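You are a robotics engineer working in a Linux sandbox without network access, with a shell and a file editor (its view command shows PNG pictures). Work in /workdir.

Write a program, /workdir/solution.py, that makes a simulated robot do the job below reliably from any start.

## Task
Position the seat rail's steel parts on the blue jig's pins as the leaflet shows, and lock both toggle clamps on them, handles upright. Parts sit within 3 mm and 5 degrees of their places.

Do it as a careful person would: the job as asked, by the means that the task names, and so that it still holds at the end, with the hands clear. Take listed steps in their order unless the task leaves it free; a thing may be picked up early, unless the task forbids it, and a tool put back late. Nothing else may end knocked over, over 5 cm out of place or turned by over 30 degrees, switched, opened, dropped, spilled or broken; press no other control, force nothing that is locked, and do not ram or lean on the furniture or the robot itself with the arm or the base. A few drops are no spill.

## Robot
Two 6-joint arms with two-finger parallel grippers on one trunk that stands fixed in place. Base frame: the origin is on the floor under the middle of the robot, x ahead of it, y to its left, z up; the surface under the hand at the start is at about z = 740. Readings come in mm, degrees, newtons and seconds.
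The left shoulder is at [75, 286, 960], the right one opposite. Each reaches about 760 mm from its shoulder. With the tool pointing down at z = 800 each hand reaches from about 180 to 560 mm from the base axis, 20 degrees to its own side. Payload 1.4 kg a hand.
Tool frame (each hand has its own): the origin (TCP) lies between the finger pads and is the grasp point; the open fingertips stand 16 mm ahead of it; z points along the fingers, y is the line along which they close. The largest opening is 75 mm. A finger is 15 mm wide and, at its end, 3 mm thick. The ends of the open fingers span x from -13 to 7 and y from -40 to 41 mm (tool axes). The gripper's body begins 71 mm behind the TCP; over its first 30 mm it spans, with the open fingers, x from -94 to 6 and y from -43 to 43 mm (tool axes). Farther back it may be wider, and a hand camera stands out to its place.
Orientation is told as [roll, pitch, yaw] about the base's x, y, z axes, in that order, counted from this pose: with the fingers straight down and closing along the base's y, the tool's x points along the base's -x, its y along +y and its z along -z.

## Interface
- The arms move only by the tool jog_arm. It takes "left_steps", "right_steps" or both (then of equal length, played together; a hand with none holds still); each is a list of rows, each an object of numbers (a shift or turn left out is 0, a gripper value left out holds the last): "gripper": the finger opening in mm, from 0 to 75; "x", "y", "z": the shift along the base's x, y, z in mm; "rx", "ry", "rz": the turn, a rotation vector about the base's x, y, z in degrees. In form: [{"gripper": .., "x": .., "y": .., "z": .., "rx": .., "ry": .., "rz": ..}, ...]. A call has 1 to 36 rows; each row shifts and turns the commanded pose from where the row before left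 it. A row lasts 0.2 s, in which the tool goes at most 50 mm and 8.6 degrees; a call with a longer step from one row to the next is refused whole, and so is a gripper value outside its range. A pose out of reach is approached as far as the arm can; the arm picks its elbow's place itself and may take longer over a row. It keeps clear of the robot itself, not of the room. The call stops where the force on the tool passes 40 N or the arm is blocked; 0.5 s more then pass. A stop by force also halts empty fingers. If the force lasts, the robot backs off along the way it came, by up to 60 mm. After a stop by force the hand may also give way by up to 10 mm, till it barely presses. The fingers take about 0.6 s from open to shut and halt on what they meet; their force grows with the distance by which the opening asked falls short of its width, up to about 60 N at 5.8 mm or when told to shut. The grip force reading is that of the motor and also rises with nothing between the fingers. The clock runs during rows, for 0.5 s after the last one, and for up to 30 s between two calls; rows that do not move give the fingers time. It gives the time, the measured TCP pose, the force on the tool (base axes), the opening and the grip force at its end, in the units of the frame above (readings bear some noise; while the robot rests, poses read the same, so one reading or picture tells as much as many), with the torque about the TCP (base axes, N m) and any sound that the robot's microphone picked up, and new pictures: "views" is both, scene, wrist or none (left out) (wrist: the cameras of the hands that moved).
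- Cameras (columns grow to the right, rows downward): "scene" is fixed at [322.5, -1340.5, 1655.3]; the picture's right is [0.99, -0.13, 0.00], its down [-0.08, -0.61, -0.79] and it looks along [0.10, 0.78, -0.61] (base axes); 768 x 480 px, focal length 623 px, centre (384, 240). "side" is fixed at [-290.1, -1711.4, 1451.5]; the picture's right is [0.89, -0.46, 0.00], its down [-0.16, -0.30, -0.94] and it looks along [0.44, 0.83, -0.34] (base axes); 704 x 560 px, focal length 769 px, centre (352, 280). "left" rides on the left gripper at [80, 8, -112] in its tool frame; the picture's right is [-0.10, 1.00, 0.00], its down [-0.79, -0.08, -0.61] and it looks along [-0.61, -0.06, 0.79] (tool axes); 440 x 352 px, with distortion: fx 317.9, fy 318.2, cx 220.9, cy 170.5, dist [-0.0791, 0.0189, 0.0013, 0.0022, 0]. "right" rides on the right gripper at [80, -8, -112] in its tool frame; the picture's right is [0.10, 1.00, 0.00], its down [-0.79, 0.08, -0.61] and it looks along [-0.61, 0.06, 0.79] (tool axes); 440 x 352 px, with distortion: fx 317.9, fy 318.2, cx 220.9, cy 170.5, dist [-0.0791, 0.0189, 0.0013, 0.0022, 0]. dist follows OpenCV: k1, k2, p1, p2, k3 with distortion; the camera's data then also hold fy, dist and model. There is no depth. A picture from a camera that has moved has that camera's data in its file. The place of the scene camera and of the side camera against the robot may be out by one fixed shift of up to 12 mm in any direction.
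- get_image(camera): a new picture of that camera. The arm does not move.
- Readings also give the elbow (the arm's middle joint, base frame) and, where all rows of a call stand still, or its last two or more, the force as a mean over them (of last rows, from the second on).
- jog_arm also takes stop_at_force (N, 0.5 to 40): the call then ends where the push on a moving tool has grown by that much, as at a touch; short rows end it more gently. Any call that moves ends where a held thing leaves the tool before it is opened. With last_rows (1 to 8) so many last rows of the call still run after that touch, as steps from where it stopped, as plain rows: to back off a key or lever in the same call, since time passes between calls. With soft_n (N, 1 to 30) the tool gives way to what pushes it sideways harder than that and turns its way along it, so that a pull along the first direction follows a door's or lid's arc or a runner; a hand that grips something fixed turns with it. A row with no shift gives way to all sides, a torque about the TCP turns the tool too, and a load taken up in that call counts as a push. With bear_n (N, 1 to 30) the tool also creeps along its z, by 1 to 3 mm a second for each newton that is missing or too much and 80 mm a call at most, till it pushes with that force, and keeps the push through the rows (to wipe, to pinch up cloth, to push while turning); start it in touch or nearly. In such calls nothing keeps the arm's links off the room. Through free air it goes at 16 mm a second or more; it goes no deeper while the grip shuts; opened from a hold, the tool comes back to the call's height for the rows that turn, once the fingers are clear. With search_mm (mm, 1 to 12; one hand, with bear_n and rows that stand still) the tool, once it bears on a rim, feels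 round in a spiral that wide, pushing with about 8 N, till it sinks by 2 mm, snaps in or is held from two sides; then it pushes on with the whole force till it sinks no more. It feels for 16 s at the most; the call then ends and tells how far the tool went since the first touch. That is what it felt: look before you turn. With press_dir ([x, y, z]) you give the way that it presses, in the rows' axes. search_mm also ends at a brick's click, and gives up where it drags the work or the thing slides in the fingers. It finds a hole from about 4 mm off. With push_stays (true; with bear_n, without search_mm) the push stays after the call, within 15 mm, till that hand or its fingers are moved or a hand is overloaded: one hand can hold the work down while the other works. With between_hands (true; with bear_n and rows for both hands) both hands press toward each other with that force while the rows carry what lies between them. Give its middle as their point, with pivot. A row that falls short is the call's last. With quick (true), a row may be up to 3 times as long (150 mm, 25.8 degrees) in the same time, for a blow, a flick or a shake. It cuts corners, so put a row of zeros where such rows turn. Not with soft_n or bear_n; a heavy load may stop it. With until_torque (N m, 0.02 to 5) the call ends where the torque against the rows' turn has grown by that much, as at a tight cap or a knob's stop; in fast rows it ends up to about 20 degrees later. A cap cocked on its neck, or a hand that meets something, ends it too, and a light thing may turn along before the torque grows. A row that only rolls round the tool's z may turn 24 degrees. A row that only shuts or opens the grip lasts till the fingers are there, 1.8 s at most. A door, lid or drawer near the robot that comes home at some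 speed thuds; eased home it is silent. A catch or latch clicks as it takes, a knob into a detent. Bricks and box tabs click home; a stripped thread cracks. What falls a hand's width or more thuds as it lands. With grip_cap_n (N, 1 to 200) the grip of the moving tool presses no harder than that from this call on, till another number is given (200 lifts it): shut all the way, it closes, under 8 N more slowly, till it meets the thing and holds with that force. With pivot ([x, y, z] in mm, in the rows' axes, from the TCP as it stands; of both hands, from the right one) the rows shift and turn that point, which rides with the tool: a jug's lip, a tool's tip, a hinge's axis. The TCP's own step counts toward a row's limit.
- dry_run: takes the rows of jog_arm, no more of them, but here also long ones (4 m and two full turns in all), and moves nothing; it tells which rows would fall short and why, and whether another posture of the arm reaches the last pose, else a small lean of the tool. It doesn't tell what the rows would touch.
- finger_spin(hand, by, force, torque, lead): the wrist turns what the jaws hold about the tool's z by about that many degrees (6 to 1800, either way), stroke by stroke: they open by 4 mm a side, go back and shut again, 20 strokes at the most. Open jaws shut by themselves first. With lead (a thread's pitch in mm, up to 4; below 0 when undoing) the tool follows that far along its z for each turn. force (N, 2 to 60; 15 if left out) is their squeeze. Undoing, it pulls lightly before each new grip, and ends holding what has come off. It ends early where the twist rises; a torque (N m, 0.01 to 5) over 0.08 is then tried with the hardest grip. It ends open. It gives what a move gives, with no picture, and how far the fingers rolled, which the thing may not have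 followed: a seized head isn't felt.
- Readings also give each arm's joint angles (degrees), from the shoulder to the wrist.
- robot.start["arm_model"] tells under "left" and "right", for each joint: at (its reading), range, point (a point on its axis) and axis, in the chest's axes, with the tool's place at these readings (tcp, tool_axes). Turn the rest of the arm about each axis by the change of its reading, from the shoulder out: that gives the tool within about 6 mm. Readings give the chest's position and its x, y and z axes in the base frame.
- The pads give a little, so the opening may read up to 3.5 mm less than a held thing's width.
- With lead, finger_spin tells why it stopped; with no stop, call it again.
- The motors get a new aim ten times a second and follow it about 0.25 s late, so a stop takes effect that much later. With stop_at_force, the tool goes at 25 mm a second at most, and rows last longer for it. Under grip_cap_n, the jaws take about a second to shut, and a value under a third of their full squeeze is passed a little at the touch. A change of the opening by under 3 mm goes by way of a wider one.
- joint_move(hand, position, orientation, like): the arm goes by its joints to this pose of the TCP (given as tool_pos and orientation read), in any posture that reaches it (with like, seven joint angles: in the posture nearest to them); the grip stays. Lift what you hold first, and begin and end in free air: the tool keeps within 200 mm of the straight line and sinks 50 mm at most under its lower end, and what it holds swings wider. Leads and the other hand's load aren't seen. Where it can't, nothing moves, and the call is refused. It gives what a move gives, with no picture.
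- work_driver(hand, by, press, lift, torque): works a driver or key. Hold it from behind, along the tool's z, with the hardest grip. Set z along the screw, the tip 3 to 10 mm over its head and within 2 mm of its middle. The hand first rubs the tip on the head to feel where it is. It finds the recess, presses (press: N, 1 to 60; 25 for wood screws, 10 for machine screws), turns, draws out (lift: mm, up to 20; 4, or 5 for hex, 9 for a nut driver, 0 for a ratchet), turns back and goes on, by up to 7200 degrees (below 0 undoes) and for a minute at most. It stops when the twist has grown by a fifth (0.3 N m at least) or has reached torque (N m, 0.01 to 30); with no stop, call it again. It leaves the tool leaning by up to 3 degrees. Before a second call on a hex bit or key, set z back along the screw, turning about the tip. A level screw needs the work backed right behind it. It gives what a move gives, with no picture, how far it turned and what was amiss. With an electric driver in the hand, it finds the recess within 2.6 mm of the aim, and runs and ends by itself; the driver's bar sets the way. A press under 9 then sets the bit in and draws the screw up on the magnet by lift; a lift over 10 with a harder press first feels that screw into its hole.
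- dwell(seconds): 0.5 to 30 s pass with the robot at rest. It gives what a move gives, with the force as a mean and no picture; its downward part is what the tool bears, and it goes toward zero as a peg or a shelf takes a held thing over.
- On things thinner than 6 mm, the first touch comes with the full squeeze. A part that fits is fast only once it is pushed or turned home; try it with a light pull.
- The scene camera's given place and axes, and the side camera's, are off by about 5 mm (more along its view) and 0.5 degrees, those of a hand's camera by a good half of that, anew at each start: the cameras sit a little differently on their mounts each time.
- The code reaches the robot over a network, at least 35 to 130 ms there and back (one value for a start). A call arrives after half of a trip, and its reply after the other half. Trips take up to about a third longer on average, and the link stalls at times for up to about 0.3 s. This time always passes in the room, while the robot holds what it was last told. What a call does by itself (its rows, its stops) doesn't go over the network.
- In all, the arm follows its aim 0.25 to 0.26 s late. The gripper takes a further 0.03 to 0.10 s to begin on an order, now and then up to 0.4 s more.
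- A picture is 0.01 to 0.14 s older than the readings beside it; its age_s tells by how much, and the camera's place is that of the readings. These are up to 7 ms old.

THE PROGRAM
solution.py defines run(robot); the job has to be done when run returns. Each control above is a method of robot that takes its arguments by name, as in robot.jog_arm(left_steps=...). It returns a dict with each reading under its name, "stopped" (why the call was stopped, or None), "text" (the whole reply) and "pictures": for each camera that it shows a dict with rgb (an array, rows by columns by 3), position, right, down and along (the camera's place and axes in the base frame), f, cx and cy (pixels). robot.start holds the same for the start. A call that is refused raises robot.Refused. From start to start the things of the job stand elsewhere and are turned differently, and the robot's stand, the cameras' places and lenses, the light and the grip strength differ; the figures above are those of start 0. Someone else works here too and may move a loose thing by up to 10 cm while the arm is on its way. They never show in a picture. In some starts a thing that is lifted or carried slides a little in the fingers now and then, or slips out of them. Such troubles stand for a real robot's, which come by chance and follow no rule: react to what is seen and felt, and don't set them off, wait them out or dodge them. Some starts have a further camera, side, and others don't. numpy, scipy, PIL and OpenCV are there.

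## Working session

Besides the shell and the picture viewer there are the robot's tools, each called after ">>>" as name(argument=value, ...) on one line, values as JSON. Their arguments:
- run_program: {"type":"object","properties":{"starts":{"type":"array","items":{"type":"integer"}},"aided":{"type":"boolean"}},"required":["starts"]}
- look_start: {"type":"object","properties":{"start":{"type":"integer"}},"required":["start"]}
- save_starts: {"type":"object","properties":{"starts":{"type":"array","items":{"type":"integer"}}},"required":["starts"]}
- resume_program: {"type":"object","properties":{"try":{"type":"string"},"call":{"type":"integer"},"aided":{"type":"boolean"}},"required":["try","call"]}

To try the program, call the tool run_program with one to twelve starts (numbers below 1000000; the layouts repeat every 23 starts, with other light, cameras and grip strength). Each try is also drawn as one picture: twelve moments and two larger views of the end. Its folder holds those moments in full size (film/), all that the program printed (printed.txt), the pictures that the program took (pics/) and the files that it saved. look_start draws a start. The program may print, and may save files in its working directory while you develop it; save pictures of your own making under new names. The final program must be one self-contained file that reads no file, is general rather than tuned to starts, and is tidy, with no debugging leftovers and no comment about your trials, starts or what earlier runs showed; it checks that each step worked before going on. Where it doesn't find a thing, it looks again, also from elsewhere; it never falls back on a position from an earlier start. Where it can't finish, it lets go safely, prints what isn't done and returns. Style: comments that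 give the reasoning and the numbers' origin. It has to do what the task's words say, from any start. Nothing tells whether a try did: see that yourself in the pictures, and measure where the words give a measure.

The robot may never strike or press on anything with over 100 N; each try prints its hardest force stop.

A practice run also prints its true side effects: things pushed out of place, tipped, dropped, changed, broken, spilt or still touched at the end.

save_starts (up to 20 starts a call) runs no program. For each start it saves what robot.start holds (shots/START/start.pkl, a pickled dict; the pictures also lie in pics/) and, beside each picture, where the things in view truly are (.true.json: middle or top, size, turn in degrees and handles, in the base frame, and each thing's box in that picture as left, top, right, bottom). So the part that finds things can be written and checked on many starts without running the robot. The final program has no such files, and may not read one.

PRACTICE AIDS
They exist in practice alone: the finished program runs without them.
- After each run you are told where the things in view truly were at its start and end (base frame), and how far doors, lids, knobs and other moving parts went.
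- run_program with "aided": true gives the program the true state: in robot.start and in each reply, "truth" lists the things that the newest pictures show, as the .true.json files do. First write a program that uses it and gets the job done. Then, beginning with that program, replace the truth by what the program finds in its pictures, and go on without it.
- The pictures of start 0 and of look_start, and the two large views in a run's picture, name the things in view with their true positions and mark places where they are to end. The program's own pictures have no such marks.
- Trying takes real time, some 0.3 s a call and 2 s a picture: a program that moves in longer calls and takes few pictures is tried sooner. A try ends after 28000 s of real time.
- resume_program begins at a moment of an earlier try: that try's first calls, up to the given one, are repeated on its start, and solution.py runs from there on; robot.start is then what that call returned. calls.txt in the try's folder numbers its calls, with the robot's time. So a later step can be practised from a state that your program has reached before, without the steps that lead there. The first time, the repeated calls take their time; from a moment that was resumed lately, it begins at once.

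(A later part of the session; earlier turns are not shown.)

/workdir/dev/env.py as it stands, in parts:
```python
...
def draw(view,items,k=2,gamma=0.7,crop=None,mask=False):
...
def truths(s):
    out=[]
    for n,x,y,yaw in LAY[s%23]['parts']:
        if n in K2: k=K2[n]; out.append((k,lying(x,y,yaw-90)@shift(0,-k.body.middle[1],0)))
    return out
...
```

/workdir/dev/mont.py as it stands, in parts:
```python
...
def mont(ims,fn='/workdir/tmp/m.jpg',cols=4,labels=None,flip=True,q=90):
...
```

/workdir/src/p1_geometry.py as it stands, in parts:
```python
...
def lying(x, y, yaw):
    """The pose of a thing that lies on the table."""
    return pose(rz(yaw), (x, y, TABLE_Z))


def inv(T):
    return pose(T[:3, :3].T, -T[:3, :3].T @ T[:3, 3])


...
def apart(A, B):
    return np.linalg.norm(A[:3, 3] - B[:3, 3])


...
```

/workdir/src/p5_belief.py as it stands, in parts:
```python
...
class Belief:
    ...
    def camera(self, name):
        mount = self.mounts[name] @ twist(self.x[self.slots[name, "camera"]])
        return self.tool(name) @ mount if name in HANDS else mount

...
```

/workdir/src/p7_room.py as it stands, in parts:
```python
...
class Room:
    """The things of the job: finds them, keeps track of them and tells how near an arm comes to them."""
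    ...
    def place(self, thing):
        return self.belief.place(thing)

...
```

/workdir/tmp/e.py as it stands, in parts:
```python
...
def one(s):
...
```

View /workdir/tmp/m.jpg

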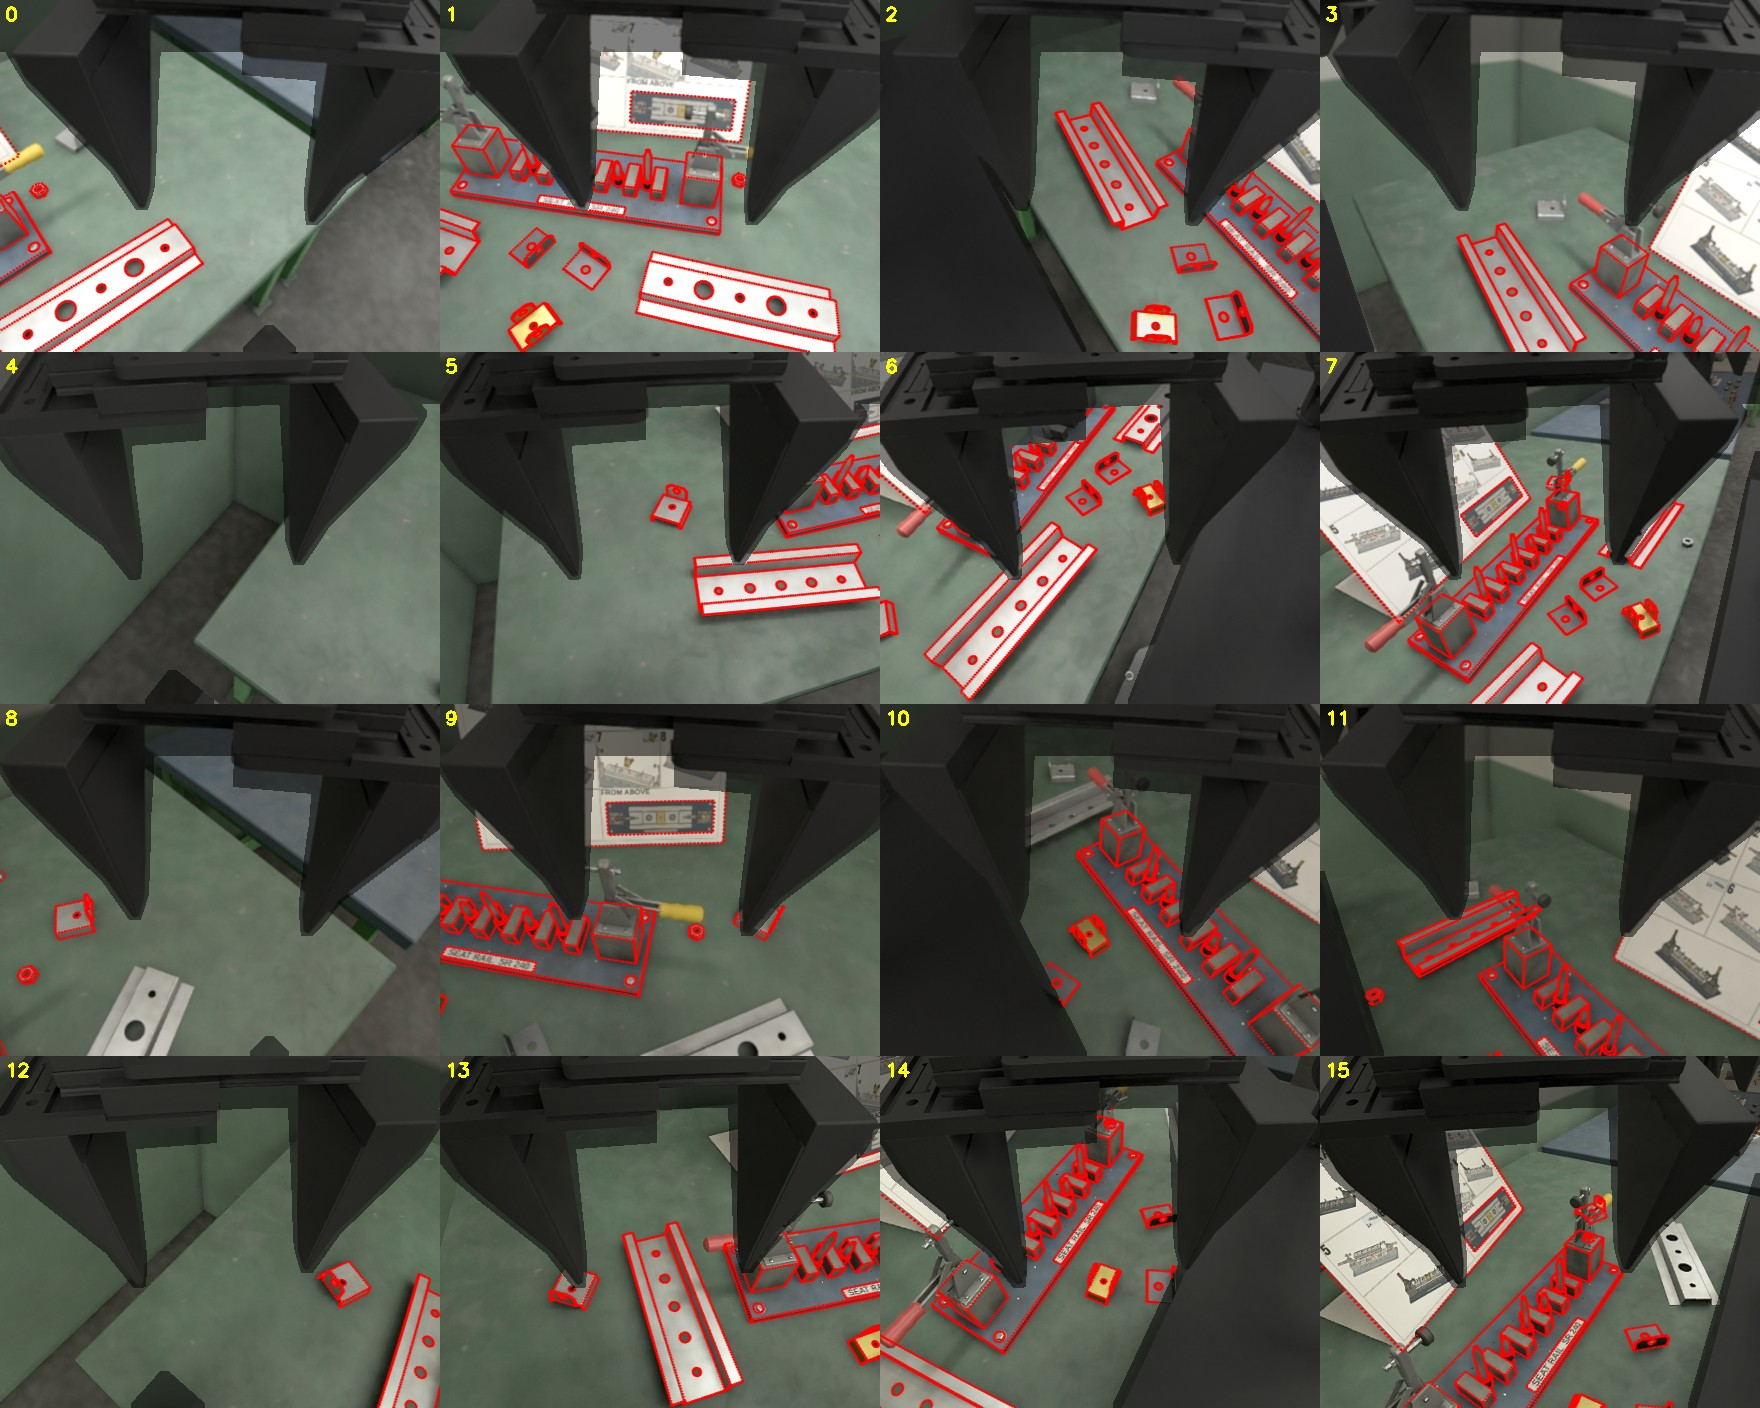

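```bash
cd /workdir && cat > tmp/f.py <<'EOF'
src=open('/workdir/tmp/e.py').read().split("pr=cProfile")[0]; exec(src)
old=Room.candidates; bad=[]
def cand(self,view,thing,colours,hidden):
    f=old(self,view,thing,colours,hidden)
    if thing in self.parts:
        D=lying(*LAY[S]['jig'])@inv(self.place(self.jig))
        for sc,k,T in f:
            d=min(apart(D@T,U) for kk,U in truths(S))
            if d>25 and len(bad)<10:
                Tc=inv(self.belief.camera(view.camera))@T; bad.append(draw(view,[(k,Tc)],k=1,mask=True)); print('\nFALSE',S,k.name,round(sc,1),T[:2,3],round(np.linalg.norm(Tc[:3,3])))
    return f
Room.candidates=cand
for S in map(int,sys.argv[2:]): one(S)
if bad: mont(bad,f'/workdir/tmp/m{sys.argv[1]}.jpg')
EOF
export OMP_NUM_THREADS=1; python3 tmp/f.py 1 5 5 > tmp/o1.txt 2>&1 & python3 tmp/f.py 2 9 0 > tmp/o2.txt 2>&1; wait; grep FALSE tmp/o1.txt tmp/o2.txt
```

```text
tmp/o1.txt:FALSE 5 nut 4.8 [597.74 400.65] 488
tmp/o1.txt:FALSE 5 panel 80.1 [ 329.15 -121.14] 455
tmp/o1.txt:FALSE 5 panel 80.1 [ 329.47 -121.22] 455
tmp/o1.txt:FALSE 5 channel 76.0 [348.95 579.39] 492
tmp/o2.txt:FALSE 9 bulkhead 11.8 [388.43  94.78] 567
tmp/o2.txt:FALSE 9 bulkhead 12.0 [390.75  93.07] 566
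tmp/o2.txt:FALSE 9 bulkhead 12.6 [386.61  92.8 ] 565
```

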